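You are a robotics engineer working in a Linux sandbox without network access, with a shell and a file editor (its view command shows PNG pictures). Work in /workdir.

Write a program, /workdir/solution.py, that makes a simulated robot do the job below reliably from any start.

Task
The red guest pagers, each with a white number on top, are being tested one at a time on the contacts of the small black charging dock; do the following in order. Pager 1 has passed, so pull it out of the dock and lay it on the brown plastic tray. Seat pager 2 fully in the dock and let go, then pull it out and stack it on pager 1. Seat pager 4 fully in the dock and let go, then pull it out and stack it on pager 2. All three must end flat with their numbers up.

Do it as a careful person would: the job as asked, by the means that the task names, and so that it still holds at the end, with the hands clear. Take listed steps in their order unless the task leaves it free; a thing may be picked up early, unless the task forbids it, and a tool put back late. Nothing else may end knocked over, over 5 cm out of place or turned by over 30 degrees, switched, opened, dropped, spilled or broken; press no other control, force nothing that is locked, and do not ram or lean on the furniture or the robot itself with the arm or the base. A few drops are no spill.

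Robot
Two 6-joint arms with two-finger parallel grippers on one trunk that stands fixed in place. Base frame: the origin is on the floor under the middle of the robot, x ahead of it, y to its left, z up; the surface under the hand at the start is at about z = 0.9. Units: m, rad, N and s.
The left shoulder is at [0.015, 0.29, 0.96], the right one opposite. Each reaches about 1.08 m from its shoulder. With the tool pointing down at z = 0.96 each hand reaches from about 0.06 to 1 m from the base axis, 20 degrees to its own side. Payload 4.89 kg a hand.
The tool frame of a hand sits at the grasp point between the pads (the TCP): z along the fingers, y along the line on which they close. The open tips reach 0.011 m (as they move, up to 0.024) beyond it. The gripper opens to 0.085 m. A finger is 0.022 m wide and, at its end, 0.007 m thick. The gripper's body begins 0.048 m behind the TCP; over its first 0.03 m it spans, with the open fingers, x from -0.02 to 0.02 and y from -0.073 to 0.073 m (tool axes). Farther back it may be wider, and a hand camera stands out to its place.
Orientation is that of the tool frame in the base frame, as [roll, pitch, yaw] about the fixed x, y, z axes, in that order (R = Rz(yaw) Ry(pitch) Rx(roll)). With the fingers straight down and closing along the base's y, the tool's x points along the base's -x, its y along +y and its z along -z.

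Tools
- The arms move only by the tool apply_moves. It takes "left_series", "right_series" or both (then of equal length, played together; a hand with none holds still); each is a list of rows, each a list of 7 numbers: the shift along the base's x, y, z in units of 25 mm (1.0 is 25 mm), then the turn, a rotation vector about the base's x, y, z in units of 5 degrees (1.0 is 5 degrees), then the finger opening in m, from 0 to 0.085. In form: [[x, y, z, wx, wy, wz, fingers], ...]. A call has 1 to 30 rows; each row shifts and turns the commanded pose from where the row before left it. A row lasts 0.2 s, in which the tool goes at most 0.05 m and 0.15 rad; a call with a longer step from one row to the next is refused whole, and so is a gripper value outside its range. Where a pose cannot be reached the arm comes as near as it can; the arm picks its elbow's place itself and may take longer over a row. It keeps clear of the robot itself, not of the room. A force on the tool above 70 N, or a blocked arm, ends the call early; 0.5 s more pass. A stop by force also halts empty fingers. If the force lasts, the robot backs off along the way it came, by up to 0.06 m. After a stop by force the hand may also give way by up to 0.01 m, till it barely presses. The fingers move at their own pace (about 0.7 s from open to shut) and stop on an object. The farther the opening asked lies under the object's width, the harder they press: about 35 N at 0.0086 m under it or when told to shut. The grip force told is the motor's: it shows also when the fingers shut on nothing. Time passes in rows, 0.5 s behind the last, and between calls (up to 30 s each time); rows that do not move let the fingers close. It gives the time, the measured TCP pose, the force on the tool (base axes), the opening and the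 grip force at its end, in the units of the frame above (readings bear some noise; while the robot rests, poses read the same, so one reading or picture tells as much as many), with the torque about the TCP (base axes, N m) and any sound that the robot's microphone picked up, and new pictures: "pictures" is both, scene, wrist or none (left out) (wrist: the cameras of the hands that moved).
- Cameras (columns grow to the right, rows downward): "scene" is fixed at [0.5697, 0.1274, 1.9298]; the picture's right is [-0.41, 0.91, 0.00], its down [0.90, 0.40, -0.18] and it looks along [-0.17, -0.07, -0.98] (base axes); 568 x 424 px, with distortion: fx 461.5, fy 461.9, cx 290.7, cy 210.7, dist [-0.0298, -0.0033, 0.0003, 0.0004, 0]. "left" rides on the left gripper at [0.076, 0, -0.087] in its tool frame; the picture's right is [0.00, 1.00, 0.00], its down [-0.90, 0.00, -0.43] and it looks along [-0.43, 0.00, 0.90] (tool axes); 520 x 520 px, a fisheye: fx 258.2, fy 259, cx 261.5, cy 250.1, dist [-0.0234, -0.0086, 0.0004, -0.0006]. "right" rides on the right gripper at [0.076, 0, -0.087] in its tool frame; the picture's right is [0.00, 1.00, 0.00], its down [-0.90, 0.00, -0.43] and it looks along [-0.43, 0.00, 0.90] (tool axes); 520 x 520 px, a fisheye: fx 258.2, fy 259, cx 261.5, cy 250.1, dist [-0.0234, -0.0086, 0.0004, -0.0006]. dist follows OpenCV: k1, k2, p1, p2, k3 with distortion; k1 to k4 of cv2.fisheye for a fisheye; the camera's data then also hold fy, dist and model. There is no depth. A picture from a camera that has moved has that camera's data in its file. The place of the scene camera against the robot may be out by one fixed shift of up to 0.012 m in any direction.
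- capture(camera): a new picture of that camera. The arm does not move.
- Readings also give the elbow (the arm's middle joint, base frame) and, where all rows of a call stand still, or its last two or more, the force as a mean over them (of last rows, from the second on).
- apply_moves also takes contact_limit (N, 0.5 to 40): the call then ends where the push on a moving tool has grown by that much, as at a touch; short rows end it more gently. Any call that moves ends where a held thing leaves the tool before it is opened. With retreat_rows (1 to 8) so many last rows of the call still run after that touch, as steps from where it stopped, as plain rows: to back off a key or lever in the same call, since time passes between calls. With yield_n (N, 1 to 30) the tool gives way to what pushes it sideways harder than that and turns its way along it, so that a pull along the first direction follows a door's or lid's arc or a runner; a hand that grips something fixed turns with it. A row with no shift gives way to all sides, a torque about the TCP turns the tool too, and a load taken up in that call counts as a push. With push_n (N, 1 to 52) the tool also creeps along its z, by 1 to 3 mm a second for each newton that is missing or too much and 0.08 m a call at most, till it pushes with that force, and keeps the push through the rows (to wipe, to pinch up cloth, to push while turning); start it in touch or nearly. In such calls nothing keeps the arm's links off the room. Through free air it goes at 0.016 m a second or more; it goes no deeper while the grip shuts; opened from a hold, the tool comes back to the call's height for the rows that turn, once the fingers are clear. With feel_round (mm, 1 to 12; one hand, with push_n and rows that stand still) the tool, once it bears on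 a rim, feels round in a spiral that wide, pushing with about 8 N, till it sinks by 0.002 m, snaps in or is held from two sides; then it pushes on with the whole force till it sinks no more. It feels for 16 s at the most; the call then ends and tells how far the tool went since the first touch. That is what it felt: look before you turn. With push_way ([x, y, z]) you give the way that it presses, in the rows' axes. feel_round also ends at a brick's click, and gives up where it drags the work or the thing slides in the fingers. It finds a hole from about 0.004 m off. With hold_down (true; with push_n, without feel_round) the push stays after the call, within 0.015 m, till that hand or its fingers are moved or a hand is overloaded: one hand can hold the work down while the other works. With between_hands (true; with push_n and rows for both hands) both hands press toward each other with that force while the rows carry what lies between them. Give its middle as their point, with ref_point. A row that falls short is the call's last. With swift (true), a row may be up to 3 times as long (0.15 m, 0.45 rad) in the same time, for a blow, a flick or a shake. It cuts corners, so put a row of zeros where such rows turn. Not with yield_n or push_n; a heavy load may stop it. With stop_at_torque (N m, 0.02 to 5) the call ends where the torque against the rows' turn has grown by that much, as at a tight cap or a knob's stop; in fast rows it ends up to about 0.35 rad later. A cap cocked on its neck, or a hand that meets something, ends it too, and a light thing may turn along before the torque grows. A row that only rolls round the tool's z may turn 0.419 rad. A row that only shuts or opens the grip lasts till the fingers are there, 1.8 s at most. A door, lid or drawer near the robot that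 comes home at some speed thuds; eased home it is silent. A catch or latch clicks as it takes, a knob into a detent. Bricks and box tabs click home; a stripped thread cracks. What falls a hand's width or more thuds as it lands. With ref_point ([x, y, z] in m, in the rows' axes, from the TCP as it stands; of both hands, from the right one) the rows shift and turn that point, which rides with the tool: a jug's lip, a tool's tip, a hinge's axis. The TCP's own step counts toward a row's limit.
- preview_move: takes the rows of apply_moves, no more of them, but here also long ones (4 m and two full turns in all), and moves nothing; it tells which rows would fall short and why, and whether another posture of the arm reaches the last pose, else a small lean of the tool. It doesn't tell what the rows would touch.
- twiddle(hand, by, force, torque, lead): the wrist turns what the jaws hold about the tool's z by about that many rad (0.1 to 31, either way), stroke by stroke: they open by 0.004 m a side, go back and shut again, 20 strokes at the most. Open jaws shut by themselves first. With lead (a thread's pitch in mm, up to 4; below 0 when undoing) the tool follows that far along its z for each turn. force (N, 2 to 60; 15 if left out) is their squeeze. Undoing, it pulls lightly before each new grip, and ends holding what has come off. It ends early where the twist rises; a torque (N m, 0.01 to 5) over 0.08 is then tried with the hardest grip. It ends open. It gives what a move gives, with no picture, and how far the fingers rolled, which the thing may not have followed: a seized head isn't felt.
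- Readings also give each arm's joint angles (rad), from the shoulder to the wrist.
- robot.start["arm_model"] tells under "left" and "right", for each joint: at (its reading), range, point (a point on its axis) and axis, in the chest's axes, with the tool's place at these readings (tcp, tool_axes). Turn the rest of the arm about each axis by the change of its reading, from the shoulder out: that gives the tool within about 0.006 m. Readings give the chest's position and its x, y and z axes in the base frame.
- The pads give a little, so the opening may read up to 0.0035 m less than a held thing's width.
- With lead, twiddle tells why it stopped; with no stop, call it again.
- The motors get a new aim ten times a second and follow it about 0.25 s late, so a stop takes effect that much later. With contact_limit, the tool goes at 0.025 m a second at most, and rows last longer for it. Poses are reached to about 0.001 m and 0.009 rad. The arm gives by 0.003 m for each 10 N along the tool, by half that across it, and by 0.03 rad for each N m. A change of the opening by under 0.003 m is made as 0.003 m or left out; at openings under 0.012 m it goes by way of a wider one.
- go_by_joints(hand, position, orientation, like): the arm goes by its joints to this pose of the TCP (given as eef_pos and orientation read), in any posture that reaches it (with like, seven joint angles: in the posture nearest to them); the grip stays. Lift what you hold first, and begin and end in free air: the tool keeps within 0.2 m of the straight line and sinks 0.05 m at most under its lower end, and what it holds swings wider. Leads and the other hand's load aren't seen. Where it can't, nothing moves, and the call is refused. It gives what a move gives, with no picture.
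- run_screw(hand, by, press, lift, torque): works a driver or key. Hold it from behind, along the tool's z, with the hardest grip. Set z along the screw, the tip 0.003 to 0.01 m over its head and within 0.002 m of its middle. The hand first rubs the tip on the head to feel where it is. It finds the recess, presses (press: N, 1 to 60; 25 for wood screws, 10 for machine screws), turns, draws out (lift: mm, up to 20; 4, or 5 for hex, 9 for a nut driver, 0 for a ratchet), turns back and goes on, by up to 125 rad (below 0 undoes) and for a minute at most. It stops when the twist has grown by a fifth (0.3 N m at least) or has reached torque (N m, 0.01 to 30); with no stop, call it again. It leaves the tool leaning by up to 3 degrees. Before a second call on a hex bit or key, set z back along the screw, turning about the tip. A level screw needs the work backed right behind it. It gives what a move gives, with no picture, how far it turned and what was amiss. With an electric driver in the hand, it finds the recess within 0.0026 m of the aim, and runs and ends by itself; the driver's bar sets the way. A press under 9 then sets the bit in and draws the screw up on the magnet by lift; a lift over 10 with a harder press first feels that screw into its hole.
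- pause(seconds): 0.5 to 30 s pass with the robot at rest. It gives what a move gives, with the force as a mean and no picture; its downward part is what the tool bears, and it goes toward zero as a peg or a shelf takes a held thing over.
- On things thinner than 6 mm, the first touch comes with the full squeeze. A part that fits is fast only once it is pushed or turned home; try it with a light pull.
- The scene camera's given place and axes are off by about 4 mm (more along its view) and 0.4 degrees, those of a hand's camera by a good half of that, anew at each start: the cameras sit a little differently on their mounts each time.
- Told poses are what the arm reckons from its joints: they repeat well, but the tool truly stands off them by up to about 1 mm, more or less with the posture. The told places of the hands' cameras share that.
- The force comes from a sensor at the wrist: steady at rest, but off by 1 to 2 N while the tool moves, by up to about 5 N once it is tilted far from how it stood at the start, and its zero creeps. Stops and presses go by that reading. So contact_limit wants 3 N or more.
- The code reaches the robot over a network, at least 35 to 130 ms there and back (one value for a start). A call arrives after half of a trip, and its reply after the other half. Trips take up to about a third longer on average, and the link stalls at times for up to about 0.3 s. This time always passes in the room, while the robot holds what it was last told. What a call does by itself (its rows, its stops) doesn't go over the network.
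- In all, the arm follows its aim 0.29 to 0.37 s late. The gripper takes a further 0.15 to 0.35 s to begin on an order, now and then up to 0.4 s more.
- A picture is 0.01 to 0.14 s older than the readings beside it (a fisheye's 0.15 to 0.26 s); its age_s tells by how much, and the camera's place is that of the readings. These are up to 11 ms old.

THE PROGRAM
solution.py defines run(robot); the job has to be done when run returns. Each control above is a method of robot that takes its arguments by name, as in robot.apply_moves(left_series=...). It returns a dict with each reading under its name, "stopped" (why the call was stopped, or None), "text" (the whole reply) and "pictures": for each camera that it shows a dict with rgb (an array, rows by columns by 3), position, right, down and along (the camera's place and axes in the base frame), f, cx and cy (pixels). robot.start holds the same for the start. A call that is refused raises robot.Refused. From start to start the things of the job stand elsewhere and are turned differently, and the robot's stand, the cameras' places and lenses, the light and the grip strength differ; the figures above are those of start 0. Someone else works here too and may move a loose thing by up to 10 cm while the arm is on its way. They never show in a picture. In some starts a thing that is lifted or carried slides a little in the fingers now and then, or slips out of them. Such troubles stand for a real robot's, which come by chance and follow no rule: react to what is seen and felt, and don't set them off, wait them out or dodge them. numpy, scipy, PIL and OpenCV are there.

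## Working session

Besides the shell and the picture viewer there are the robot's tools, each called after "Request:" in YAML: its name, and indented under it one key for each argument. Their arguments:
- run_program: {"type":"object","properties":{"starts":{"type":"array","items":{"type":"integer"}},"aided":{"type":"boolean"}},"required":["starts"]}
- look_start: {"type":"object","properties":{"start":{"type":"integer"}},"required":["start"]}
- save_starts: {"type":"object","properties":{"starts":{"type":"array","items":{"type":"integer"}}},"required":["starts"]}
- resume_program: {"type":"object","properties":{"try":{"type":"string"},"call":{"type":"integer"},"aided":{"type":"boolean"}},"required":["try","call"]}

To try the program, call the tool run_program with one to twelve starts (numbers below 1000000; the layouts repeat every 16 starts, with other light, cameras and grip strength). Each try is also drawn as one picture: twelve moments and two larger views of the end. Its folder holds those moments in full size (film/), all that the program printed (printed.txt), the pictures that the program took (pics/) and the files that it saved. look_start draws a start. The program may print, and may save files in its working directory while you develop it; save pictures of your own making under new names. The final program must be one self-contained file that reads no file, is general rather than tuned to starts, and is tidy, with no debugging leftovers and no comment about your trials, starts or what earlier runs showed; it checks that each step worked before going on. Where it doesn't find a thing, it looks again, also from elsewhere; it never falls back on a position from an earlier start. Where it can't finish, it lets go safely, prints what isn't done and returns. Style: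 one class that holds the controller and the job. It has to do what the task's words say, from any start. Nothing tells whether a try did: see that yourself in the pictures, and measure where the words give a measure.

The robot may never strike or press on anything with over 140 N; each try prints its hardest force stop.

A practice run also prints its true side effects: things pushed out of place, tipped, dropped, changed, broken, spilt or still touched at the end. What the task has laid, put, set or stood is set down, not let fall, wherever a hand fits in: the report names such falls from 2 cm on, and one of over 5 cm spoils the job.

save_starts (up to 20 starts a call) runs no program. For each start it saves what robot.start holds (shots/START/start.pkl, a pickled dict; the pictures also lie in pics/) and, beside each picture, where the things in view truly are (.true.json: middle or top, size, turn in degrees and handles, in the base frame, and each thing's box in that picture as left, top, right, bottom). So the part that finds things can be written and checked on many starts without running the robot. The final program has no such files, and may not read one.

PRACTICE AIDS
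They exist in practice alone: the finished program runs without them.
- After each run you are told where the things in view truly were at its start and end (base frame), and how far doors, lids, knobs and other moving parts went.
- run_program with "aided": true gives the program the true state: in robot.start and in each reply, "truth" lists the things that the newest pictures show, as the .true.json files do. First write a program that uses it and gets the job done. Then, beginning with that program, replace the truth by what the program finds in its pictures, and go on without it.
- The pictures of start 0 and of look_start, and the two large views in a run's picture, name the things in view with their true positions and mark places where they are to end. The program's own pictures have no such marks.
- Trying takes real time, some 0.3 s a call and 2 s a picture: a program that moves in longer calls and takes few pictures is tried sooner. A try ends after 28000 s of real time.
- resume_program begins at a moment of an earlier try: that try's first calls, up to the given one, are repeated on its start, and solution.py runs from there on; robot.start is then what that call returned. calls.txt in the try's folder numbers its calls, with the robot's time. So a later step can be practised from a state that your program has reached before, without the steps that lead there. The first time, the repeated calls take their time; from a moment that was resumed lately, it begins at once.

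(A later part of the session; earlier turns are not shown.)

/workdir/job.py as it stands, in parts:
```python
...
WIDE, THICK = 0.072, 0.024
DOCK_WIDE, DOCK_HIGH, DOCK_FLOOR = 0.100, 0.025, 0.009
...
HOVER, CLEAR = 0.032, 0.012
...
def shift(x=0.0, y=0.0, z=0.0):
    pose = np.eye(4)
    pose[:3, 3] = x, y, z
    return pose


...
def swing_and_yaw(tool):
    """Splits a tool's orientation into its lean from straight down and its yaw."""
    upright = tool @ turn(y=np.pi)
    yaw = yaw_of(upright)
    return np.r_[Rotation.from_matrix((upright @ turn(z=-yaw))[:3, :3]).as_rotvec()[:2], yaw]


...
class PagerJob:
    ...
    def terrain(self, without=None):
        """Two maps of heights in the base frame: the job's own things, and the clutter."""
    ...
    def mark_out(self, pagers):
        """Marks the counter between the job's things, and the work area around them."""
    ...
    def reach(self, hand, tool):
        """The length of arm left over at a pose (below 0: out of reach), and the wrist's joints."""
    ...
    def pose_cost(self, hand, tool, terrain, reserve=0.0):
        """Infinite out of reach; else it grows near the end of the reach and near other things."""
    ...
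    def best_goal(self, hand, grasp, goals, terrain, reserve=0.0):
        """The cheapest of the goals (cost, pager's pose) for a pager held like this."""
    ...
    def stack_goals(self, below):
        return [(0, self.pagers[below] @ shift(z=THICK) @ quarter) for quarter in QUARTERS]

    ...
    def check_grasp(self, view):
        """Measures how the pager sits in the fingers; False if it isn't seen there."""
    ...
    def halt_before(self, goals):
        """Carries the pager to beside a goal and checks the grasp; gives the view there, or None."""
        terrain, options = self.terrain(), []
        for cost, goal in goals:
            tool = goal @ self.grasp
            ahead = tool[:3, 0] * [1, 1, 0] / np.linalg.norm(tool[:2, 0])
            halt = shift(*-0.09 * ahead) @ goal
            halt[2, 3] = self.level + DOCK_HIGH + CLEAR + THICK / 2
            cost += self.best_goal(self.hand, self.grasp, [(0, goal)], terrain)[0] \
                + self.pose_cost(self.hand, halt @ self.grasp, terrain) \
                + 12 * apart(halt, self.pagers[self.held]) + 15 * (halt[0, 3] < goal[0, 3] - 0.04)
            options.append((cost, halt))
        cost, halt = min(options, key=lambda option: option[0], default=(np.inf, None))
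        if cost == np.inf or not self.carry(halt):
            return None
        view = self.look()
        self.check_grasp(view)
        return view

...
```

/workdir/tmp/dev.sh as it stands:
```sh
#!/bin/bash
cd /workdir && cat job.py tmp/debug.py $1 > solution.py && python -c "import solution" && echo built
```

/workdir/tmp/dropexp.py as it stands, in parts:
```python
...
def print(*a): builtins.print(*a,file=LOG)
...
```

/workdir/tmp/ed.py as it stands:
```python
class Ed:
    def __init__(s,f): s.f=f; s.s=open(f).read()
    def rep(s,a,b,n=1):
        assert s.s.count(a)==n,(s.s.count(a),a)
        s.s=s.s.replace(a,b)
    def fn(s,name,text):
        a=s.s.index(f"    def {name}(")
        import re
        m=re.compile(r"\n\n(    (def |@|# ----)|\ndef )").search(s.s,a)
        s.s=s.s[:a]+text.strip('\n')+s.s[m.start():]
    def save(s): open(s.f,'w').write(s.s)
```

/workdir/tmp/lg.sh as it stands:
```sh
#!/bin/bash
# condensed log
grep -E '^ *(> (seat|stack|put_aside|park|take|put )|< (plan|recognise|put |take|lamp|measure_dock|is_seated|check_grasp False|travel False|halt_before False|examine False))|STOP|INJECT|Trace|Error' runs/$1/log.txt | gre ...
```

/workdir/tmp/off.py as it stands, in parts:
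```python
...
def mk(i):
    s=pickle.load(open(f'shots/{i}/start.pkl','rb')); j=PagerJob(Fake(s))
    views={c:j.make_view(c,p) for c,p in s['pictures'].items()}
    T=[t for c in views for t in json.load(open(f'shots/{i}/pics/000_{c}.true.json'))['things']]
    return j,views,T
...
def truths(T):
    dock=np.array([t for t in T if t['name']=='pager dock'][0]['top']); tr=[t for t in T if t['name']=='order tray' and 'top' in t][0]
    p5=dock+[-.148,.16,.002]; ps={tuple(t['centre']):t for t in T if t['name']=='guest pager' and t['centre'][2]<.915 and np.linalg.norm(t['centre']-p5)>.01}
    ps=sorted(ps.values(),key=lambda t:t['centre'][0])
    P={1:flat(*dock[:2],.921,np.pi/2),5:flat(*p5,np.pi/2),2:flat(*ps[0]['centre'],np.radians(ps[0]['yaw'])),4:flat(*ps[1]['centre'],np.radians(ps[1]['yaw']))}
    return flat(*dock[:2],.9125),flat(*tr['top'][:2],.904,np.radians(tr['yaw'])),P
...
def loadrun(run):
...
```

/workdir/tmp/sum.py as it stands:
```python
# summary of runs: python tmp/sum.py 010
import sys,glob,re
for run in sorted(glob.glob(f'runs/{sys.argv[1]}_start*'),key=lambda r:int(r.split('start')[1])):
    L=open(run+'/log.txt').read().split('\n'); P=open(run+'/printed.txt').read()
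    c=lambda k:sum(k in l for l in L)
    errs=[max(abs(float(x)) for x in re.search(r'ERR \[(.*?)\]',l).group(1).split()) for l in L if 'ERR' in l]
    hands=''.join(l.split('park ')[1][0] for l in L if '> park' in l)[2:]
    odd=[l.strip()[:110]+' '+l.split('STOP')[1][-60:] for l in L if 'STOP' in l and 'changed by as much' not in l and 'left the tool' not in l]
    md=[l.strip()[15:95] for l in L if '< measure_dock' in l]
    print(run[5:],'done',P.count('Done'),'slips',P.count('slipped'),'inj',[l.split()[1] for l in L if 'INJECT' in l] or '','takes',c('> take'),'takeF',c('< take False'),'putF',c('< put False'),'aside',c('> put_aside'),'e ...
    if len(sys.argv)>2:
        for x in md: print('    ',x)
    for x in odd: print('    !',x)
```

Request:
run_program:
  starts: [110,111,115,116,117,118,120,121]
  aided: true

```text
start 110: the program ran to its end; ended at 191 s after 115 calls; force stops 0; side effects: none; picture: runs/020_start110/film.png
truly, at the start (base frame, m): guest pager middle [0.768, -0.04, 0.921], turned 90.0 degrees; order tray top [0.433, 0.203, 0.903], turned -65.0 degrees; guest pager middle [0.465, -0.043, 0.912], turned -50.0 degrees; pager dock top [0.768, -0.04, 0.91], turned -90.0 degrees; guest pager middle [0.519, -0.207, 0.912], turned -95.0 degrees; reader clear key middle [0.502, -0.303, 0.936], slid to -0.0 (shut 0.0, open 0.004); reader seven key middle [0.528, -0.303, 0.936], slid to -0.0 (shut 0.0, open 0.004); reader four key middle [0.554, -0.303, 0.936], slid to -0.0 (shut 0.0, open 0.004); reader zero key middle [0.502, -0.33, 0.936], slid to -0.0 (shut 0.0, open 0.004); reader eight key middle [0.528, -0.33, 0.936], slid to -0.0 (shut 0.0, open 0.004); reader one key middle [0.58, -0.303, 0.936],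 slid to -0.0 (shut 0.0, open 0.004); reader five key middle [0.554, -0.33, 0.936], slid to -0.0 (shut 0.0, open 0.004); reader ok key middle [0.502, -0.357, 0.936], slid to -0.0 (shut 0.0, open 0.004); reader nine key middle [0.528, -0.357, 0.936], slid to -0.0 (shut 0.0, open 0.004); reader two key middle [0.58, -0.33, 0.936], slid to -0.0 (shut 0.0, open 0.004); reader six key middle [0.554, -0.357, 0.936], slid to -0.0 (shut 0.0, open 0.004)
truly, at the end (base frame, m): guest pager middle [0.429, 0.205, 0.916], turned 116.0 degrees; order tray top [0.433, 0.203, 0.903], turned -65.0 degrees; guest pager middle [0.428, 0.203, 0.94], turned -64.0 degrees; pager dock top [0.768, -0.04, 0.91], turned -90.0 degrees; guest pager middle [0.427, 0.204, 0.964], turned -64.0 degrees; bain marie heat dial middle [0.514, 0.53, 0.95], turned to 270.0 degrees (shut 270.0, open 0.0); paper napkin middle [0.398, 0.548, 0.9], its own corners [[0.498, 0.5, 0.9], [0.498, 0.5, 0.901], [0.298, 0.5, 0.9], [0.298, 0.5, 0.9]], 51% lying open; juice key middle [0.612, -0.588, 1.024], slid to -0.0 (shut 0.0, open 0.004); soda key middle [0.612, -0.63, 1.024], slid to -0.0 (shut 0.0, open 0.004); pan lid middle [0.687, 0.567, 1.13], turned -90.0 degrees; clear key middle [0.612, -0.672, 1.024], slid to -0.0 (shut 0.0, open 0.004); cash key middle [0.612, -0.714, 1.024], slid to -0.0 (shut 0.0, open 0.004)
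truly, parts that move: reader clear key slides from 0 (shut) to 4 (open) mm: -0 at the start, -0 to -0 on the way, -0 at the end; reader seven key slides from 0 (shut) to 4 (open) mm: -0 at the start, -0 to -0 on the way, -0 at the end; reader four key slides from 0 (shut) to 4 (open) mm: -0 at the start, -0 to -0 on the way, -0 at the end; reader zero key slides from 0 (shut) to 4 (open) mm: -0 at the start, -0 to -0 on the way, -0 at the end; reader eight key slides from 0 (shut) to 4 (open) mm: -0 at the start, -0 to -0 on the way, -0 at the end; reader one key slides from 0 (shut) to 4 (open) mm: -0 at the start, -0 to -0 on the way, -0 at the end; reader five key slides from 0 (shut) to 4 (open) mm: -0 at the start, -0 to -0 on the way, -0 at the end; reader ok key slides from 0 (shut) to 4 (open) mm: -0 at the start, -0 to -0 on the way, -0 at the end
Done: lay pager 1 on the tray.
Done: seat pager 2 in the dock.
Pager 2 slipped out of the fingers.
Done: stack pager 2 on pager 1.
Done: seat pager 4 in the dock.
Done: stack pager 4 on pager 2.
time 191.1 calls 115 pics 38

start 111: the program ran to its end; ended at 276 s after 172 calls; force stops 0; side effects: none; picture: runs/020_start111/film.png
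truly, at the start (base frame, m): guest pager middle [0.768, 0.01, 0.921], turned 90.0 degrees; order tray top [0.446, 0.385, 0.903], turned -174.0 degrees; guest pager middle [0.499, 0.058, 0.912], turned 172.0 degrees; pager dock top [0.768, 0.01, 0.91], turned -90.0 degrees; guest pager middle [0.523, -0.149, 0.912], turned 138.0 degrees; reader four key middle [0.554, -0.253, 0.936], slid to -0.0 (shut 0.0, open 0.004); reader seven key middle [0.528, -0.253, 0.936], slid to -0.0 (shut 0.0, open 0.004); reader one key middle [0.58, -0.253, 0.936], slid to -0.0 (shut 0.0, open 0.004); reader clear key middle [0.502, -0.253, 0.936], slid to -0.0 (shut 0.0, open 0.004); reader five key middle [0.554, -0.28, 0.936], slid to -0.0 (shut 0.0, open 0.004); reader eight key middle [0.528, -0.28, 0.936], slid to -0.0 (shut 0.0, open 0.004); reader two key middle [0.58, -0.28, 0.936], slid to -0.0 (shut 0.0, open 0.004); reader zero key middle [0.502, -0.28, 0.936], slid to -0.0 (shut 0.0, open 0.004); guest pager middle [0.62, 0.17, 0.912], turned 90.0 degrees; reader six key middle [0.554, -0.307, 0.936], slid to -0.0 (shut 0.0, open 0.004); reader nine key middle [0.528, -0.307, 0.936], slid to -0.0 (shut 0.0, open 0.004)
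truly, at the end (base frame, m): guest pager middle [0.445, 0.359, 0.916], turned 4.0 degrees; order tray top [0.446, 0.385, 0.903], turned -174.0 degrees; guest pager middle [0.446, 0.359, 0.94], turned -176.0 degrees; pager dock top [0.768, 0.01, 0.91], turned -90.0 degrees; guest pager middle [0.447, 0.359, 0.964], turned -176.0 degrees; bain marie heat dial middle [0.514, 0.58, 0.95], turned to 270.0 degrees (shut 270.0, open 0.0); paper napkin middle [0.398, 0.598, 0.9], its own corners [[0.498, 0.55, 0.9], [0.498, 0.55, 0.901], [0.298, 0.55, 0.9], [0.298, 0.55, 0.9]], 51% lying open; juice key middle [0.612, -0.538, 1.024], slid to -0.0 (shut 0.0, open 0.004); soda key middle [0.612, -0.58, 1.024], slid to -0.0 (shut 0.0, open 0.004); clear key middle [0.612, -0.622, 1.024], slid to -0.0 (shut 0.0, open 0.004); cash key middle [0.612, -0.664, 1.024], slid to -0.0 (shut 0.0, open 0.004); pan lid middle [0.687, 0.617, 1.13], turned -90.0 degrees
truly, parts that move: reader four key slides from 0 (shut) to 4 (open) mm: -0 at the start, -0 to -0 on the way, -0 at the end; reader seven key slides from 0 (shut) to 4 (open) mm: -0 at the start, -0 to -0 on the way, -0 at the end; reader one key slides from 0 (shut) to 4 (open) mm: -0 at the start, -0 to -0 on the way, -0 at the end; reader clear key slides from 0 (shut) to 4 (open) mm: -0 at the start, -0 to -0 on the way, -0 at the end; reader five key slides from 0 (shut) to 4 (open) mm: -0 at the start, -0 to -0 on the way, -0 at the end; reader eight key slides from 0 (shut) to 4 (open) mm: -0 at the start, -0 to -0 on the way, -0 at the end; reader two key slides from 0 (shut) to 4 (open) mm: -0 at the start, -0 to -0 on the way, -0 at the end; reader zero key slides from 0 (shut) to 4 (open) mm: -0 at the start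, -0 to -0 on the way, -0 at the end
Done: lay pager 1 on the tray.
Done: seat pager 2 in the dock.
Pager 2 slipped out of the fingers.
Done: stack pager 2 on pager 1.
Pager 4 slipped out of the fingers.
Done: seat pager 4 in the dock.
Done: stack pager 4 on pager 2.
time 275.6 calls 172 pics 59

start 115: the program ran to its end; ended at 191 s after 113 calls; force stops 0; side effects: none; picture: runs/020_start115/film.png
truly, at the start (base frame, m): guest pager middle [0.718, 0.01, 0.921], turned 90.0 degrees; order tray top [0.474, 0.374, 0.903], turned -1.0 degrees; guest pager middle [0.332, 0.068, 0.912], turned 161.0 degrees; pager dock top [0.718, 0.01, 0.91], turned -90.0 degrees; guest pager middle [0.463, -0.032, 0.912], turned -127.0 degrees; checker switch middle [0.711, 0.29, 1.025], turned to -26.0 degrees (shut -26.0, open 26.0); order tray middle [0.474, 0.374, 0.907], turned -1.0 degrees; reader clear key middle [0.452, -0.253, 0.936], slid to -0.0 (shut 0.0, open 0.004); reader seven key middle [0.478, -0.253, 0.936], slid to -0.0 (shut 0.0, open 0.004); reader four key middle [0.504, -0.253, 0.936], slid to -0.0 (shut 0.0, open 0.004); guest pager middle [0.57, 0.17, 0.912], turned 90.0 degrees; reader one key middle [0.53, -0.253, 0.936], slid to -0.0 (shut 0.0, open 0.004); reader zero key middle [0.452, -0.28, 0.936], slid to -0.0 (shut 0.0, open 0.004); reader eight key middle [0.478, -0.28, 0.936], slid to -0.0 (shut 0.0, open 0.004); teaspoon middle [0.348, -0.17, 0.907], turned 90.0 degrees; reader five key middle [0.504, -0.28, 0.936], slid to -0.0 (shut 0.0, open 0.004)
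truly, at the end (base frame, m): guest pager middle [0.455, 0.38, 0.916], turned 90.0 degrees; order tray top [0.474, 0.374, 0.903], turned -1.0 degrees; guest pager middle [0.456, 0.38, 0.94], turned 179.0 degrees; pager dock top [0.718, 0.01, 0.91], turned -90.0 degrees; guest pager middle [0.456, 0.379, 0.964], turned -91.0 degrees; juice key middle [0.562, -0.538, 1.024], slid to -0.0 (shut 0.0, open 0.004); soda key middle [0.562, -0.58, 1.024], slid to -0.0 (shut 0.0, open 0.004); clear key middle [0.562, -0.622, 1.024], slid to -0.0 (shut 0.0, open 0.004); bain marie heat dial middle [0.464, 0.58, 0.95], turned to 270.0 degrees (shut 270.0, open 0.0); pan lid middle [0.637, 0.617, 1.13], turned -90.0 degrees; cash key middle [0.562, -0.664, 1.024], slid to -0.0 (shut 0.0, open 0.004); paper napkin middle [0.348, 0.598, 0.9], its own corners [[0.448, 0.55, 0.9], [0.448, 0.55, 0.901], [0.248, 0.55, 0.9], [0.248, 0.55, 0.9]], 51% lying open; burger key middle [0.61, -0.538, 1.024], slid to -0.0 (shut 0.0, open 0.004); hot dog key middle [0.61, -0.58, 1.024], slid to -0.0 (shut 0.0, open 0.004); ayran key middle [0.61, -0.622, 1.024], slid to -0.0 (shut 0.0, open 0.004); food pan middle [0.637, 0.617, 1.063], turned -90.0 degrees
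truly, parts that move: checker switch turns from -26 (shut) to 26 (open) degrees: -26 at the start, -26 to -26 on the way, -26 at the end; reader clear key slides from 0 (shut) to 4 (open) mm: -0 at the start, -0 to -0 on the way, -0 at the end; reader seven key slides from 0 (shut) to 4 (open) mm: -0 at the start, -0 to -0 on the way, -0 at the end; reader four key slides from 0 (shut) to 4 (open) mm: -0 at the start, -0 to -0 on the way, -0 at the end; reader one key slides from 0 (shut) to 4 (open) mm: -0 at the start, -0 to -0 on the way, -0 at the end; reader zero key slides from 0 (shut) to 4 (open) mm: -0 at the start, -0 to -0 on the way, -0 at the end; reader eight key slides from 0 (shut) to 4 (open) mm: -0 at the start, -0 to -0 on the way, -0 at the end; reader five key slides from 0 (shut) to 4 (open) mm: -0 at the start, -0 to -0 on the way, -0 at the end
Done: lay pager 1 on the tray.
Done: seat pager 2 in the dock.
Done: stack pager 2 on pager 1.
Done: seat pager 4 in the dock.
Done: stack pager 4 on pager 2.
time 191.2 calls 113 pics 38

start 116: the program ran to its end; ended at 248 s after 166 calls; force stops 0; side effects: none; picture: runs/020_start116/film.png
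truly, at the start (base frame, m): guest pager middle [0.768, -0.04, 0.921], turned 90.0 degrees; order tray top [0.442, 0.237, 0.903], turned 80.0 degrees; guest pager middle [0.403, -0.027, 0.912], turned -44.0 degrees; pager dock top [0.768, -0.04, 0.91], turned -90.0 degrees; guest pager middle [0.591, -0.064, 0.912], turned -124.0 degrees; checker switch middle [0.761, 0.24, 1.025], turned to -26.0 degrees (shut -26.0, open 26.0); order tray middle [0.442, 0.237, 0.907], turned 80.0 degrees; reader seven key middle [0.528, -0.303, 0.936], slid to -0.0 (shut 0.0, open 0.004); reader clear key middle [0.502, -0.303, 0.936], slid to -0.0 (shut 0.0, open 0.004); reader four key middle [0.554, -0.303, 0.936], slid to -0.0 (shut 0.0, open 0.004); reader one key middle [0.58, -0.303, 0.936], slid to -0.0 (shut 0.0, open 0.004); reader eight key middle [0.528, -0.33, 0.936], slid to -0.0 (shut 0.0, open 0.004); reader zero key middle [0.502, -0.33, 0.936], slid to -0.0 (shut 0.0, open 0.004); reader five key middle [0.554, -0.33, 0.936], slid to -0.0 (shut 0.0, open 0.004); reader two key middle [0.58, -0.33, 0.936], slid to -0.0 (shut 0.0, open 0.004); guest pager middle [0.62, 0.12, 0.912], turned 90.0 degrees
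truly, at the end (base frame, m): guest pager middle [0.434, 0.24, 0.916], turned 80.0 degrees; order tray top [0.442, 0.237, 0.903], turned 80.0 degrees; guest pager middle [0.433, 0.242, 0.94], turned -10.0 degrees; pager dock top [0.768, -0.04, 0.91], turned -90.0 degrees; guest pager middle [0.433, 0.241, 0.964], turned -100.0 degrees; bain marie heat dial middle [0.514, 0.53, 0.95], turned to 270.0 degrees (shut 270.0, open 0.0); paper napkin middle [0.398, 0.548, 0.9], its own corners [[0.498, 0.5, 0.9], [0.498, 0.5, 0.901], [0.298, 0.5, 0.9], [0.298, 0.5, 0.9]], 51% lying open; juice key middle [0.612, -0.588, 1.024], slid to -0.0 (shut 0.0, open 0.004); soda key middle [0.612, -0.63, 1.024], slid to -0.0 (shut 0.0, open 0.004); pan lid middle [0.687, 0.567, 1.13], turned -90.0 degrees; clear key middle [0.612, -0.672, 1.024], slid to -0.0 (shut 0.0, open 0.004); cash key middle [0.612, -0.714, 1.024], slid to -0.0 (shut 0.0, open 0.004)
truly, parts that move: checker switch turns from -26 (shut) to 26 (open) degrees: -26 at the start, -26 to -26 on the way, -26 at the end; reader seven key slides from 0 (shut) to 4 (open) mm: -0 at the start, -0 to -0 on the way, -0 at the end; reader clear key slides from 0 (shut) to 4 (open) mm: -0 at the start, -0 to -0 on the way, -0 at the end; reader four key slides from 0 (shut) to 4 (open) mm: -0 at the start, -0 to -0 on the way, -0 at the end; reader one key slides from 0 (shut) to 4 (open) mm: -0 at the start, -0 to -0 on the way, -0 at the end; reader eight key slides from 0 (shut) to 4 (open) mm: -0 at the start, -0 to -0 on the way, -0 at the end; reader zero key slides from 0 (shut) to 4 (open) mm: -0 at the start, -0 to -0 on the way, -0 at the end; reader five key slides from 0 (shut) to 4 (open) mm: -0 at the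 start, -0 to -0 on the way, -0 at the end
Pager 1 slipped out of the fingers.
Pager 1 slipped out of the fingers.
Done: lay pager 1 on the tray.
Pager 2 slipped out of the fingers.
Done: seat pager 2 in the dock.
Pager 2 slipped out of the fingers.
Done: stack pager 2 on pager 1.
Pager 4 slipped out of the fingers.
Done: seat pager 4 in the dock.
Done: stack pager 4 on pager 2.
time 248.3 calls 166 pics 54

start 117: the program ran to its end; ended at 171 s after 106 calls; force stops 0; side effects: none; picture: runs/020_start117/film.png
truly, at the start (base frame, m): guest pager middle [0.768, -0.04, 0.921], turned 90.0 degrees; order tray top [0.495, 0.295, 0.903], turned 164.0 degrees; guest pager middle [0.355, -0.07, 0.912], turned 69.0 degrees; pager dock top [0.768, -0.04, 0.91], turned -90.0 degrees; guest pager middle [0.511, -0.148, 0.912], turned 45.0 degrees; reader clear key middle [0.502, -0.303, 0.936], slid to -0.0 (shut 0.0, open 0.004); reader seven key middle [0.528, -0.303, 0.936], slid to -0.0 (shut 0.0, open 0.004); reader four key middle [0.554, -0.303, 0.936], slid to -0.0 (shut 0.0, open 0.004); order tray middle [0.495, 0.295, 0.907], turned 164.0 degrees; reader zero key middle [0.502, -0.33, 0.936], slid to -0.0 (shut 0.0, open 0.004); reader eight key middle [0.528, -0.33, 0.936], slid to -0.0 (shut 0.0, open 0.004); reader one key middle [0.58, -0.303, 0.936], slid to -0.0 (shut 0.0, open 0.004); reader five key middle [0.554, -0.33, 0.936], slid to -0.0 (shut 0.0, open 0.004); reader two key middle [0.58, -0.33, 0.936], slid to -0.0 (shut 0.0, open 0.004); reader ok key middle [0.502, -0.357, 0.936], slid to -0.0 (shut 0.0, open 0.004); reader nine key middle [0.528, -0.357, 0.936], slid to -0.0 (shut 0.0, open 0.004)
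truly, at the end (base frame, m): guest pager middle [0.5, 0.3, 0.916], turned 74.0 degrees; order tray top [0.495, 0.295, 0.903], turned 164.0 degrees; guest pager middle [0.499, 0.3, 0.94], turned 74.0 degrees; pager dock top [0.768, -0.04, 0.91], turned -90.0 degrees; guest pager middle [0.499, 0.3, 0.964], turned 75.0 degrees; bain marie heat dial middle [0.514, 0.53, 0.95], turned to 270.0 degrees (shut 270.0, open 0.0); paper napkin middle [0.398, 0.548, 0.9], its own corners [[0.498, 0.5, 0.9], [0.498, 0.5, 0.901], [0.298, 0.5, 0.9], [0.298, 0.5, 0.9]], 51% lying open; juice key middle [0.612, -0.588, 1.024], slid to -0.0 (shut 0.0, open 0.004); soda key middle [0.612, -0.63, 1.024], slid to -0.0 (shut 0.0, open 0.004); pan lid middle [0.687, 0.567, 1.13], turned -90.0 degrees; clear key middle [0.612, -0.672, 1.024], slid to -0.0 (shut 0.0, open 0.004); cash key middle [0.612, -0.714, 1.024], slid to -0.0 (shut 0.0, open 0.004)
truly, parts that move: reader clear key slides from 0 (shut) to 4 (open) mm: -0 at the start, -0 to -0 on the way, -0 at the end; reader seven key slides from 0 (shut) to 4 (open) mm: -0 at the start, -0 to -0 on the way, -0 at the end; reader four key slides from 0 (shut) to 4 (open) mm: -0 at the start, -0 to -0 on the way, -0 at the end; reader zero key slides from 0 (shut) to 4 (open) mm: -0 at the start, -0 to -0 on the way, -0 at the end; reader eight key slides from 0 (shut) to 4 (open) mm: -0 at the start, -0 to -0 on the way, -0 at the end; reader one key slides from 0 (shut) to 4 (open) mm: -0 at the start, -0 to -0 on the way, -0 at the end; reader five key slides from 0 (shut) to 4 (open) mm: -0 at the start, -0 to -0 on the way, -0 at the end; reader two key slides from 0 (shut) to 4 (open) mm: -0 at the start, -0 to -0 on the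 way, -0 at the end
Done: lay pager 1 on the tray.
Done: seat pager 2 in the dock.
Done: stack pager 2 on pager 1.
Done: seat pager 4 in the dock.
Done: stack pager 4 on pager 2.
time 171.3 calls 106 pics 35

start 118: the program ran to its end; ended at 207 s after 114 calls; force stops 0; side effects: none; picture: runs/020_start118/film.png
truly, at the start (base frame, m): guest pager middle [0.818, 0.01, 0.921], turned 90.0 degrees; order tray top [0.443, 0.292, 0.903], turned 103.0 degrees; guest pager middle [0.61, -0.036, 0.912], turned 17.0 degrees; pager dock top [0.818, 0.01, 0.91], turned -90.0 degrees; guest pager middle [0.654, -0.169, 0.912], turned -26.0 degrees; reader seven key middle [0.578, -0.253, 0.936], slid to -0.0 (shut 0.0, open 0.004); reader clear key middle [0.552, -0.253, 0.936], slid to -0.0 (shut 0.0, open 0.004); reader four key middle [0.604, -0.253, 0.936], slid to -0.0 (shut 0.0, open 0.004); reader eight key middle [0.578, -0.28, 0.936], slid to -0.0 (shut 0.0, open 0.004); reader zero key middle [0.552, -0.28, 0.936], slid to -0.0 (shut 0.0, open 0.004); reader five key middle [0.604, -0.28, 0.936], slid to -0.0 (shut 0.0, open 0.004); reader one key middle [0.63, -0.253, 0.936], slid to -0.0 (shut 0.0, open 0.004); reader nine key middle [0.578, -0.307, 0.936], slid to -0.0 (shut 0.0, open 0.004); reader two key middle [0.63, -0.28, 0.936], slid to -0.0 (shut 0.0, open 0.004); reader ok key middle [0.552, -0.307, 0.936], slid to -0.0 (shut 0.0, open 0.004); reader six key middle [0.604, -0.307, 0.936], slid to -0.0 (shut 0.0, open 0.004)
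truly, at the end (base frame, m): guest pager middle [0.437, 0.289, 0.916], turned 102.0 degrees; order tray top [0.443, 0.292, 0.903], turned 103.0 degrees; guest pager middle [0.436, 0.289, 0.94], turned 12.0 degrees; pager dock top [0.818, 0.01, 0.91], turned -90.0 degrees; guest pager middle [0.436, 0.289, 0.964], turned 12.0 degrees; paper napkin middle [0.448, 0.598, 0.9], its own corners [[0.548, 0.55, 0.9], [0.548, 0.55, 0.901], [0.348, 0.55, 0.9], [0.348, 0.55, 0.9]], 51% lying open; bain marie heat dial middle [0.564, 0.58, 0.95], turned to 270.0 degrees (shut 270.0, open 0.0)
truly, parts that move: reader seven key slides from 0 (shut) to 4 (open) mm: -0 at the start, -0 to -0 on the way, -0 at the end; reader clear key slides from 0 (shut) to 4 (open) mm: -0 at the start, -0 to -0 on the way, -0 at the end; reader four key slides from 0 (shut) to 4 (open) mm: -0 at the start, -0 to -0 on the way, -0 at the end; reader eight key slides from 0 (shut) to 4 (open) mm: -0 at the start, -0 to -0 on the way, -0 at the end; reader zero key slides from 0 (shut) to 4 (open) mm: -0 at the start, -0 to -0 on the way, -0 at the end; reader five key slides from 0 (shut) to 4 (open) mm: -0 at the start, -0 to -0 on the way, -0 at the end; reader one key slides from 0 (shut) to 4 (open) mm: -0 at the start, -0 to -0 on the way, -0 at the end; reader nine key slides from 0 (shut) to 4 (open) mm: -0 at the start, -0 to -0 on the way, -0 at the end
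Done: lay pager 1 on the tray.
Done: seat pager 2 in the dock.
Done: stack pager 2 on pager 1.
Done: seat pager 4 in the dock.
Done: stack pager 4 on pager 2.
time 206.8 calls 114 pics 37

start 120: the program ran to its end; ended at 189 s after 115 calls; force stops 0; side effects: none; picture: runs/020_start120/film.png
truly, at the start (base frame, m): guest pager middle [0.768, 0.01, 0.921], turned 90.0 degrees; order tray top [0.487, 0.391, 0.903], turned -171.0 degrees; guest pager middle [0.505, 0.089, 0.912], turned 49.0 degrees; pager dock top [0.768, 0.01, 0.91], turned -90.0 degrees; guest pager middle [0.574, -0.094, 0.912], turned 55.0 degrees; teaspoon middle [0.398, -0.17, 0.907], turned 90.0 degrees; reader clear key middle [0.502, -0.253, 0.936], slid to -0.0 (shut 0.0, open 0.004); reader seven key middle [0.528, -0.253, 0.936], slid to -0.0 (shut 0.0, open 0.004); reader four key middle [0.554, -0.253, 0.936], slid to -0.0 (shut 0.0, open 0.004); reader zero key middle [0.502, -0.28, 0.936], slid to -0.0 (shut 0.0, open 0.004); reader eight key middle [0.528, -0.28, 0.936], slid to -0.0 (shut 0.0, open 0.004); reader one key middle [0.58, -0.253, 0.936], slid to -0.0 (shut 0.0, open 0.004); reader five key middle [0.554, -0.28, 0.936], slid to -0.0 (shut 0.0, open 0.004); checker switch middle [0.761, 0.29, 1.025], turned to -26.0 degrees (shut -26.0, open 26.0); reader ok key middle [0.502, -0.307, 0.936], slid to -0.0 (shut 0.0, open 0.004); guest pager middle [0.62, 0.17, 0.912], turned 90.0 degrees
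truly, at the end (base frame, m): guest pager middle [0.461, 0.38, 0.916], turned 102.0 degrees; order tray top [0.487, 0.391, 0.903], turned -171.0 degrees; guest pager middle [0.46, 0.381, 0.94], turned 102.0 degrees; pager dock top [0.768, 0.01, 0.91], turned -90.0 degrees; guest pager middle [0.461, 0.381, 0.964], turned 102.0 degrees; bain marie heat dial middle [0.514, 0.58, 0.95], turned to 270.0 degrees (shut 270.0, open 0.0); paper napkin middle [0.398, 0.598, 0.9], its own corners [[0.498, 0.55, 0.9], [0.498, 0.55, 0.901], [0.298, 0.55, 0.9], [0.298, 0.55, 0.9]], 51% lying open; juice key middle [0.612, -0.538, 1.024], slid to -0.0 (shut 0.0, open 0.004); soda key middle [0.612, -0.58, 1.024], slid to -0.0 (shut 0.0, open 0.004); clear key middle [0.612, -0.622, 1.024], slid to -0.0 (shut 0.0, open 0.004); cash key middle [0.612, -0.664, 1.024], slid to -0.0 (shut 0.0, open 0.004); pan lid middle [0.687, 0.617, 1.13], turned -90.0 degrees
truly, parts that move: reader clear key slides from 0 (shut) to 4 (open) mm: -0 at the start, -0 to -0 on the way, -0 at the end; reader seven key slides from 0 (shut) to 4 (open) mm: -0 at the start, -0 to -0 on the way, -0 at the end; reader four key slides from 0 (shut) to 4 (open) mm: -0 at the start, -0 to -0 on the way, -0 at the end; reader zero key slides from 0 (shut) to 4 (open) mm: -0 at the start, -0 to -0 on the way, -0 at the end; reader eight key slides from 0 (shut) to 4 (open) mm: -0 at the start, -0 to -0 on the way, -0 at the end; reader one key slides from 0 (shut) to 4 (open) mm: -0 at the start, -0 to -0 on the way, -0 at the end; reader five key slides from 0 (shut) to 4 (open) mm: -0 at the start, -0 to -0 on the way, -0 at the end; checker switch turns from -26 (shut) to 26 (open) degrees: -26 at the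 start, -26 to -26 on the way, -26 at the end
Done: lay pager 1 on the tray.
Done: seat pager 2 in the dock.
Done: stack pager 2 on pager 1.
Done: seat pager 4 in the dock.
Done: stack pager 4 on pager 2.
time 188.6 calls 115 pics 39

start 121: the program ran to its end; ended at 230 s after 136 calls; force stops 0; side effects: none; picture: runs/020_start121/film.png
truly, at the start (base frame, m): guest pager middle [0.818, -0.04, 0.921], turned 90.0 degrees; order tray top [0.538, 0.331, 0.903], turned -7.0 degrees; guest pager middle [0.465, -0.075, 0.912], turned 1.0 degrees; pager dock top [0.818, -0.04, 0.91], turned -90.0 degrees; guest pager middle [0.609, -0.183, 0.912], turned 22.0 degrees; reader clear key middle [0.552, -0.303, 0.936], slid to -0.0 (shut 0.0, open 0.004); reader seven key middle [0.578, -0.303, 0.936], slid to -0.0 (shut 0.0, open 0.004); reader four key middle [0.604, -0.303, 0.936], slid to -0.0 (shut 0.0, open 0.004); teaspoon middle [0.448, -0.22, 0.907], turned 90.0 degrees; reader zero key middle [0.552, -0.33, 0.936], slid to -0.0 (shut 0.0, open 0.004); reader eight key middle [0.578, -0.33, 0.936], slid to -0.0 (shut 0.0, open 0.004); reader one key middle [0.63, -0.303, 0.936], slid to -0.0 (shut 0.0, open 0.004); reader five key middle [0.604, -0.33, 0.936], slid to -0.0 (shut 0.0, open 0.004); reader ok key middle [0.552, -0.357, 0.936], slid to -0.0 (shut 0.0, open 0.004); reader two key middle [0.63, -0.33, 0.936], slid to -0.0 (shut 0.0, open 0.004); reader nine key middle [0.578, -0.357, 0.936], slid to -0.0 (shut 0.0, open 0.004)
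truly, at the end (base frame, m): guest pager middle [0.479, 0.316, 0.916], turned -8.0 degrees; order tray top [0.538, 0.331, 0.903], turned -7.0 degrees; guest pager middle [0.479, 0.316, 0.94], turned -98.0 degrees; pager dock top [0.818, -0.04, 0.91], turned -90.0 degrees; guest pager middle [0.48, 0.316, 0.964], turned -98.0 degrees; paper napkin middle [0.448, 0.548, 0.9], its own corners [[0.548, 0.5, 0.9], [0.548, 0.5, 0.901], [0.348, 0.5, 0.9], [0.348, 0.5, 0.9]], 51% lying open; bain marie heat dial middle [0.564, 0.53, 0.95], turned to 270.0 degrees (shut 270.0, open 0.0)
truly, parts that move: reader clear key slides from 0 (shut) to 4 (open) mm: -0 at the start, -0 to -0 on the way, -0 at the end; reader seven key slides from 0 (shut) to 4 (open) mm: -0 at the start, -0 to -0 on the way, -0 at the end; reader four key slides from 0 (shut) to 4 (open) mm: -0 at the start, -0 to -0 on the way, -0 at the end; reader zero key slides from 0 (shut) to 4 (open) mm: -0 at the start, -0 to -0 on the way, -0 at the end; reader eight key slides from 0 (shut) to 4 (open) mm: -0 at the start, -0 to -0 on the way, -0 at the end; reader one key slides from 0 (shut) to 4 (open) mm: -0 at the start, -0 to -0 on the way, -0 at the end; reader five key slides from 0 (shut) to 4 (open) mm: -0 at the start, -0 to -0 on the way, -0 at the end; reader ok key slides from 0 (shut) to 4 (open) mm: -0 at the start, -0 to -0 on the way, -0 at the end
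Done: lay pager 1 on the tray.
Done: seat pager 2 in the dock.
Pager 2 slipped out of the fingers.
Pager 2 slipped out of the fingers.
Done: stack pager 2 on pager 1.
Done: seat pager 4 in the dock.
Pager 4 slipped out of the fingers.
Done: stack pager 4 on pager 2.
time 229.7 calls 136 pics 44
```

```bash
cd /workdir && python tmp/sum.py 020
```

```text
020_start110 done 5 slips 1 inj  takes 6 takeF 1 putF 0 aside 0 exF 0 cgF 0 seatF 0 travF 0 parks r maxerr 1.5 time 191.1 calls 115 pics 38
020_start111 done 5 slips 2 inj  takes 10 takeF 2 putF 1 aside 2 exF 0 cgF 0 seatF 0 travF 1 parks rl maxerr 2.1 time 275.6 calls 172 pics 59
020_start115 done 5 slips 0 inj  takes 5 takeF 0 putF 0 aside 0 exF 0 cgF 0 seatF 0 travF 0 parks rl maxerr 3.7 time 191.2 calls 113 pics 38
020_start116 done 5 slips 5 inj  takes 10 takeF 1 putF 2 aside 0 exF 0 cgF 0 seatF 0 travF 4 parks r maxerr 9.2 time 248.3 calls 166 pics 54
020_start117 done 5 slips 0 inj  takes 5 takeF 0 putF 0 aside 0 exF 0 cgF 0 seatF 0 travF 0 parks r maxerr 1.0 time 171.3 calls 106 pics 35
020_start118 done 5 slips 0 inj  takes 5 takeF 0 putF 0 aside 0 exF 0 cgF 0 seatF 0 travF 0 parks rlr maxerr 1.4 time 206.8 calls 114 pics 37
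020_start120 done 5 slips 0 inj  takes 6 takeF 1 putF 0 aside 0 exF 0 cgF 0 seatF 0 travF 0 parks rl maxerr 1.3 time 188.6 calls 115 pics 39
020_start121 done 5 slips 3 inj  takes 8 takeF 1 putF 0 aside 0 exF 0 cgF 0 seatF 0 travF 2 parks r maxerr 1.6 time 229.7 calls 136 pics 44
```

```bash
cd /workdir && tmp/lg.sh 020_start111 130 | sed -n 14,75p; echo; tmp/lg.sh 020_start116 130 | grep -n -B3 -A3 -E 'ERR \[[^]]*[ -\[][4-9]\.' | head -30; grep -E 'ERR' runs/020_start115/log.txt | cut -c1-150 | head -5; grep measure_dock runs/020_start115/log.txt
```

```text
< recognise {P(0.4458 0.3595 0.9160 y4.2 t0.0) n1 } ERR [0.8 0.5 0. ] yaw 0.2 
> seat 2
< plan {cost=2.152 hand=right grasp=T(0.0000 0.0000 0.0215 y180 l0)}  
< recognise {P(0.4992 0.0583 0.9120 y172.0 t0.0) n2 } ERR [0.2 0.3 0. ] yaw 0.0 
< plan {cost=2.141 hand=right grasp=T(0.0000 0.0000 0.0215 y180 l0)}  
> take 2 T(0.0000 0.0000 0.0215 y180 l0)
< recognise {P(0.4997 0.0583 0.9120 y172.0 t0.0) n2 } ERR [0.7 0.3 0. ] yaw -0.0 
< take True  
> put P(0.7682 0.0103 0.9210 y-179.9 t0.0) 0.016
< put True  
< recognise {P(0.7700 0.0106 0.9210 y-180.0 t0.0) nNone } ERR [1.  0.6 0. ] yaw 0.0 
< lamp_lit True  
< is_seated True  
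> stack [1, 2]
< plan {cost=7.680 hand=right grasp=T(0.0000 0.0000 0.0224 y180 l5)}  
< recognise {P(0.7692 0.0102 0.9210 y-179.9 t0.0) n2 } ERR [0.2 0.2 0. ] yaw 0.1 
< plan {cost=7.681 hand=right grasp=T(0.0000 0.0000 0.0224 y180 l5)}  
> take 2 T(0.0000 0.0000 0.0224 y180 l5)
< recognise {P(0.7700 0.0103 0.9210 y-179.9 t0.0) n2 } ERR [1.  0.3 0. ] yaw 0.1 
#58 t=91.4 right rows=5 lim=None -> [0.7693, 0.0102, 0.9712] F [0.0, 0.2, 0.0] o 0.0624 0.0 STOP stopped in row 5 (right hand): th
< take False  
< plan {cost=7.683 hand=right grasp=T(0.0000 0.0000 0.0224 y180 l5)}  
< recognise {P(0.7668 0.0083 0.9210 y-176.8 t0.0) n2 } ERR [-0.2  0.3  0. ] yaw 0.2 
< plan {cost=7.734 hand=right grasp=T(0.0000 0.0000 0.0224 y180 l5)}  
> take 2 T(0.0000 0.0000 0.0224 y180 l5)
< recognise {P(0.7676 0.0089 0.9210 y-176.9 t0.0) n2 } ERR [0.6 0.9 0. ] yaw 0.1 
< take True  
> put_aside
> put P(0.6200 0.0000 0.9120 y180.0 t0.0)
< put True  
< recognise {P(0.4457 0.3597 0.9160 y4.3 t0.0) n1 } ERR [0.7 0.7 0. ] yaw 0.3 
< plan {cost=6.525 hand=right grasp=T(0.0000 0.0000 0.0139 y180 l5)}  
< recognise {P(0.6207 -0.0006 0.9120 y-179.7 t0.0) n2 } ERR [0.7 0.4 0. ] yaw 0.3 
< plan {cost=6.531 hand=right grasp=T(0.0000 0.0000 0.0139 y180 l5)}  
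> take 2 T(0.0000 0.0000 0.0139 y180 l5)
< recognise {P(0.6207 -0.0004 0.9120 y-179.8 t0.0) n2 } ERR [0.7 0.6 0. ] yaw 0.2 
< take True  
> put_aside
> put P(0.6200 0.0000 0.9120 y180.0 t0.0)
< put True  
< recognise {P(0.4458 0.3595 0.9160 y4.3 t0.0) n1 } ERR [0.8 0.5 0. ] yaw 0.3 
< plan {cost=6.865 hand=left grasp=T(0.0000 0.0000 0.0139 y180 l5)}  
> park right
< measure_dock P(0.7688 0.0101 0.9125 y-0.1 t0.0) mount [-3.1  2.8  0.6] lamp True level 0.9000 
< recognise {P(0.6210 0.0004 0.9120 y179.7 t0.0) n2 } ERR [0.  0.4 0. ] yaw -0.3 
< plan {cost=2.870 hand=left grasp=T(0.0000 0.0000 0.0139 y180 l5)}  
> take 2 T(0.0000 0.0000 0.0139 y180 l5)
< recognise {P(0.6216 0.0001 0.9120 y179.9 t0.0) n2 } ERR [0.6 0.1 0. ] yaw -0.1 
< take True  
< recognise {P(0.4463 0.3599 0.9160 y4.2 t0.0) n1 } ERR [1.3 0.9 0. ] yaw 0.2 
> put P(0.4463 0.3599 0.9400 y-175.8 t0.0) 0.000
< put True  
< recognise {P(0.4472 0.3601 0.9400 y-176.1 t0.0) n2 } ERR [1.2 1.1 0. ] yaw -0.1 
> seat 4
< plan {cost=2.745 hand=left grasp=T(0.0000 0.0000 0.0215 y180 l0)}  
< recognise {P(0.5234 -0.1487 0.9120 y137.6 t0.0) n4 } ERR [0.4 0.3 0. ] yaw -0.4 
< plan {cost=2.741 hand=left grasp=T(0.0000 0.0000 0.0215 y180 l0)}  
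> take 4 T(0.0000 0.0000 0.0215 y180 l0)
< recognise {P(0.5236 -0.1489 0.9120 y137.7 t0.0) n4 } ERR [0.6 0.1 0. ] yaw -0.3 
< take True  
> put P(0.7688 0.0101 0.9210 y179.9 t0.0) 0.016
#130 t=208.5 left rows=16 lim=None -> [0.7385, 0.0022, 0.9763] F [-0.7, -0.1, -0.4] o 0.0624 0.0 STOP stopped in row 13 (left hand

61-#97 t=141.0 right rows=24 lim=None -> [0.712, -0.0042, 0.9743] F [0.4, 0.3, -0.3] o 0.0621 0.0 STOP stopped in row 5 (right hand):
62-< travel False  
63-< plan {cost=0.193 hand=right grasp=T(0.0000 0.0000 0.0130 y0 l0)}  
64:< recognise {P(0.7572 -0.0360 0.9382 y0.8 t14.7) n2 } ERR [-4.8  2.   9.2] yaw 1.8 
65-< recognise {P(0.7617 -0.0379 0.9306 y-1.3 t14.7) n2 } ERR [-0.3  0.1  1.6] yaw -0.3 
66-< plan {cost=5.272 hand=right grasp=T(0.0000 0.0000 0.0215 y0 l0)}  
67-> take 2 T(0.0000 0.0000 0.0215 y0 l0)
        < recognise {pose=P(0.7176 0.0108 0.9210 y89.9 t0.0) number=1 score=1.900} ERR [-0.4  0.8  0. ] yaw -0.1 (0.0s)
      < recognise {pose=P(0.7179 0.0108 0.9210 y89.8 t0.0) number=1 score=1.958} ERR [-0.1  0.8  0. ] yaw -0.2 (0.0s)
      < recognise {pose=P(0.4550 0.3804 0.9160 y89.5 t0.0) number=1 score=1.958} ERR [-0.   0.4  0. ] yaw -0.5 (0.0s)
        < recognise {pose=P(0.3316 0.0689 0.9120 y160.7 t0.0) number=2 score=2.000} ERR [-0.4  0.9  0. ] yaw -0.3 (0.0s)
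      < recognise {pose=P(0.3316 0.0684 0.9120 y160.9 t0.0) number=2 score=1.975} ERR [-0.4  0.4  0. ] yaw -0.1 (0.0s)
  > measure_dock
  < measure_dock P(0.7178 0.0096 0.9125 y-0.2 t0.0) mount [ 1.4  0.7 -2.7] lamp True level 0.9000 (0.2s)
    > measure_dock
    < measure_dock P(0.7174 0.0106 0.9125 y-0.2 t0.0) mount [1.6 0.1 0.8] lamp True level 0.9000 (0.2s)
```

```bash
cd /workdir && grep -n -E 'halt_before|check_grasp|< plan' runs/020_start111/log.txt | sed -E 's/ +/ /g' | cut -c1-170 | head -24; cat > tmp/d5.py <<'EOF'
from off import *
j,M,view=loadrun('020_start111')
_,_,T=mk(15); d,t,P=truths(T); 
cs=[c for c in M if M[c]['held']==2]; print(cs)
c=cs[3]; v=view(c); j.mark_out(list(P.values())); j.check_grasp(v); terrain=j.terrain()
for cost,goal in j.stack_goals(1):
    tool=goal@j.grasp
    ahead = tool[:3, 0] * [1, 1, 0] / np.linalg.norm(tool[:2, 0])
    halt = shift(*-0.09 * ahead) @ goal
    halt[2, 3] = j.level + DOCK_HIGH + CLEAR + THICK / 2
    print(np.degrees(swing_and_yaw(tool)).round(),'goal',j.reach('right',tool)[0],j.reach('right',shift(z=HOVER)@tool)[0],'halt',halt[:3,3].round(3),j.reach('right',halt@j.grasp)[0])
EOF
PYTHONPATH=$PYTHONPATH:tmp python tmp/d5.py
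```

```text
30: < plan {cost=6.665 hand=right grasp=T(0.0000 0.0000 0.0215 y0 l0)} (0.1s)
39: < plan {cost=6.666 hand=right grasp=T(0.0000 0.0000 0.0215 y-90 l0)} (0.1s)
49: < check_grasp True pager in tool [1.072, 0.825, 19.063] at P(0.7679 0.0115 0.9232 y90.1 t0.1) (0.0s)
54: > halt_before
59: < check_grasp True pager in tool [0.965, 0.682, 20.037] at P(0.4608 0.2701 0.9476 y6.2 t0.2) (0.0s)
60: < halt_before view:right (0.2s)
68: < check_grasp True pager in tool [0.561, 0.803, 20.075] at P(0.4464 0.3592 0.9435 y4.3 t0.1) (0.0s)
88: < plan {cost=2.152 hand=right grasp=T(0.0000 0.0000 0.0215 y180 l0)} (0.1s)
97: < plan {cost=2.141 hand=right grasp=T(0.0000 0.0000 0.0215 y180 l0)} (0.1s)
107: < check_grasp True pager in tool [-0.096, 0.671, 20.426] at P(0.4990 0.0593 0.9136 y171.7 t0.2) (0.0s)
116: < check_grasp True pager in tool [-0.226, 0.595, 20.403] at P(0.7666 0.0108 0.9542 y179.9 t0.1) (0.0s)
129: < plan {cost=7.680 hand=right grasp=T(0.0000 0.0000 0.0224 y180 l5)} (0.1s)
138: < plan {cost=7.681 hand=right grasp=T(0.0000 0.0000 0.0224 y180 l5)} (0.1s)
148: < check_grasp True pager in tool [2.714, 0.603, 20.019] at P(0.7683 0.0109 0.9234 y-179.8 t0.3) (0.0s)
155: < plan {cost=7.683 hand=right grasp=T(0.0000 0.0000 0.0224 y180 l5)} (0.1s)
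164: < plan {cost=7.734 hand=right grasp=T(0.0000 0.0000 0.0224 y180 l5)} (0.1s)
174: < check_grasp True pager in tool [4.227, 0.854, 19.598] at P(0.7656 0.0094 0.9233 y-176.8 t0.1) (0.0s)
179: > halt_before
187: < check_grasp True pager in tool [3.381, 0.681, 19.96] at P(0.6214 -0.0002 0.9291 y-179.9 t0.1) (0.0s)
205: < plan {cost=6.525 hand=right grasp=T(0.0000 0.0000 0.0139 y180 l5)} (0.1s)
214: < plan {cost=6.531 hand=right grasp=T(0.0000 0.0000 0.0139 y180 l5)} (0.1s)
224: < check_grasp True pager in tool [1.491, 0.687, 13.001] at P(0.6202 0.0008 0.9131 y-180.0 t0.1) (0.0s)
229: > halt_before
237: < check_grasp True pager in tool [1.661, 0.897, 12.754] at P(0.6199 0.0008 0.9380 y-180.0 t0.1) (0.0s)
[41, 44, 57, 67, 70, 85, 88, 110, 113, 115]
[  -0.    5. -176.] goal -1.0 -1.0 halt [0.356 0.353 0.949] -1.0
[ -5.  -0. -86.] goal 0.0028678861197087846 -0.0074462741202868665 halt [0.452 0.27  0.949] 0.07365175110622413
[ 0. -5.  4.] goal 0.03143105922079603 0.02123953985115934 halt [0.536 0.366 0.949] -0.01722399429422261
[ 5.  0. 94.] goal 0.03701303487189822 0.02679913997234107 halt [0.439 0.449 0.949] -0.04111391252389507
```

```bash
cd /workdir && cat > tmp/e3.py <<'EOF'
from ed import Ed
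e=Ed('job.py')
e.rep('''        terrain, options = self.terrain(), []
        for cost, goal in goals:
''','''        terrain, options = self.terrain(), []
        by_another_goal = self.best_goal(self.hand, self.grasp, goals, terrain)[0] + 12
        for cost, goal in goals:
''')
e.rep('''            cost += self.best_goal(self.hand, self.grasp, [(0, goal)], terrain)[0] \\
''','''            cost = self.best_goal(self.hand, self.grasp, [(cost, goal)], terrain)[0]
            cost = min(cost, by_another_goal) \\
''')
e.save()
EOF
PYTHONPATH=$PYTHONPATH:tmp python tmp/e3.py && python - <<'EOF'
s=open('/workdir/job.py').read()
a='''            cost = min(cost, by_another_goal) \\
                + self.pose_cost(self.hand, halt @ self.grasp, terrain) \\
'''
assert a in s
s=s.replace(a,'''            cost = min(cost, by_another_goal) + self.pose_cost(self.hand, halt @ self.grasp, terrain) \\
''')
open('/workdir/job.py','w').write(s)
EOF
awk 'length>105' job.py; grep -n -A22 'def halt_before' job.py; cp job.py tmp/job_v7.py; tmp/dev.sh
```

```text
1308:    def halt_before(self, goals):
1309-        """Carries the pager to beside a goal and checks the grasp; gives the view there, or None."""
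1310-        terrain, options = self.terrain(), []
1311-        by_another_goal = self.best_goal(self.hand, self.grasp, goals, terrain)[0] + 12
1312-        for cost, goal in goals:
1313-            tool = goal @ self.grasp
1314-            ahead = tool[:3, 0] * [1, 1, 0] / np.linalg.norm(tool[:2, 0])
1315-            halt = shift(*-0.09 * ahead) @ goal
1316-            halt[2, 3] = self.level + DOCK_HIGH + CLEAR + THICK / 2
1317-            cost = self.best_goal(self.hand, self.grasp, [(cost, goal)], terrain)[0]
1318-            cost = min(cost, by_another_goal) + self.pose_cost(self.hand, halt @ self.grasp, terrain) \
1319-                + 12 * apart(halt, self.pagers[self.held]) + 15 * (halt[0, 3] < goal[0, 3] - 0.04)
1320-            options.append((cost, halt))
1321-        cost, halt = min(options, key=lambda option: option[0], default=(np.inf, None))
1322-        if cost == np.inf or not self.carry(halt):
1323-            return None
1324-        view = self.look()
1325-        self.check_grasp(view)
1326-        return view
1327-
1328-    # ---- The job
1329-
1330-    def is_seated(self, number):
built
```

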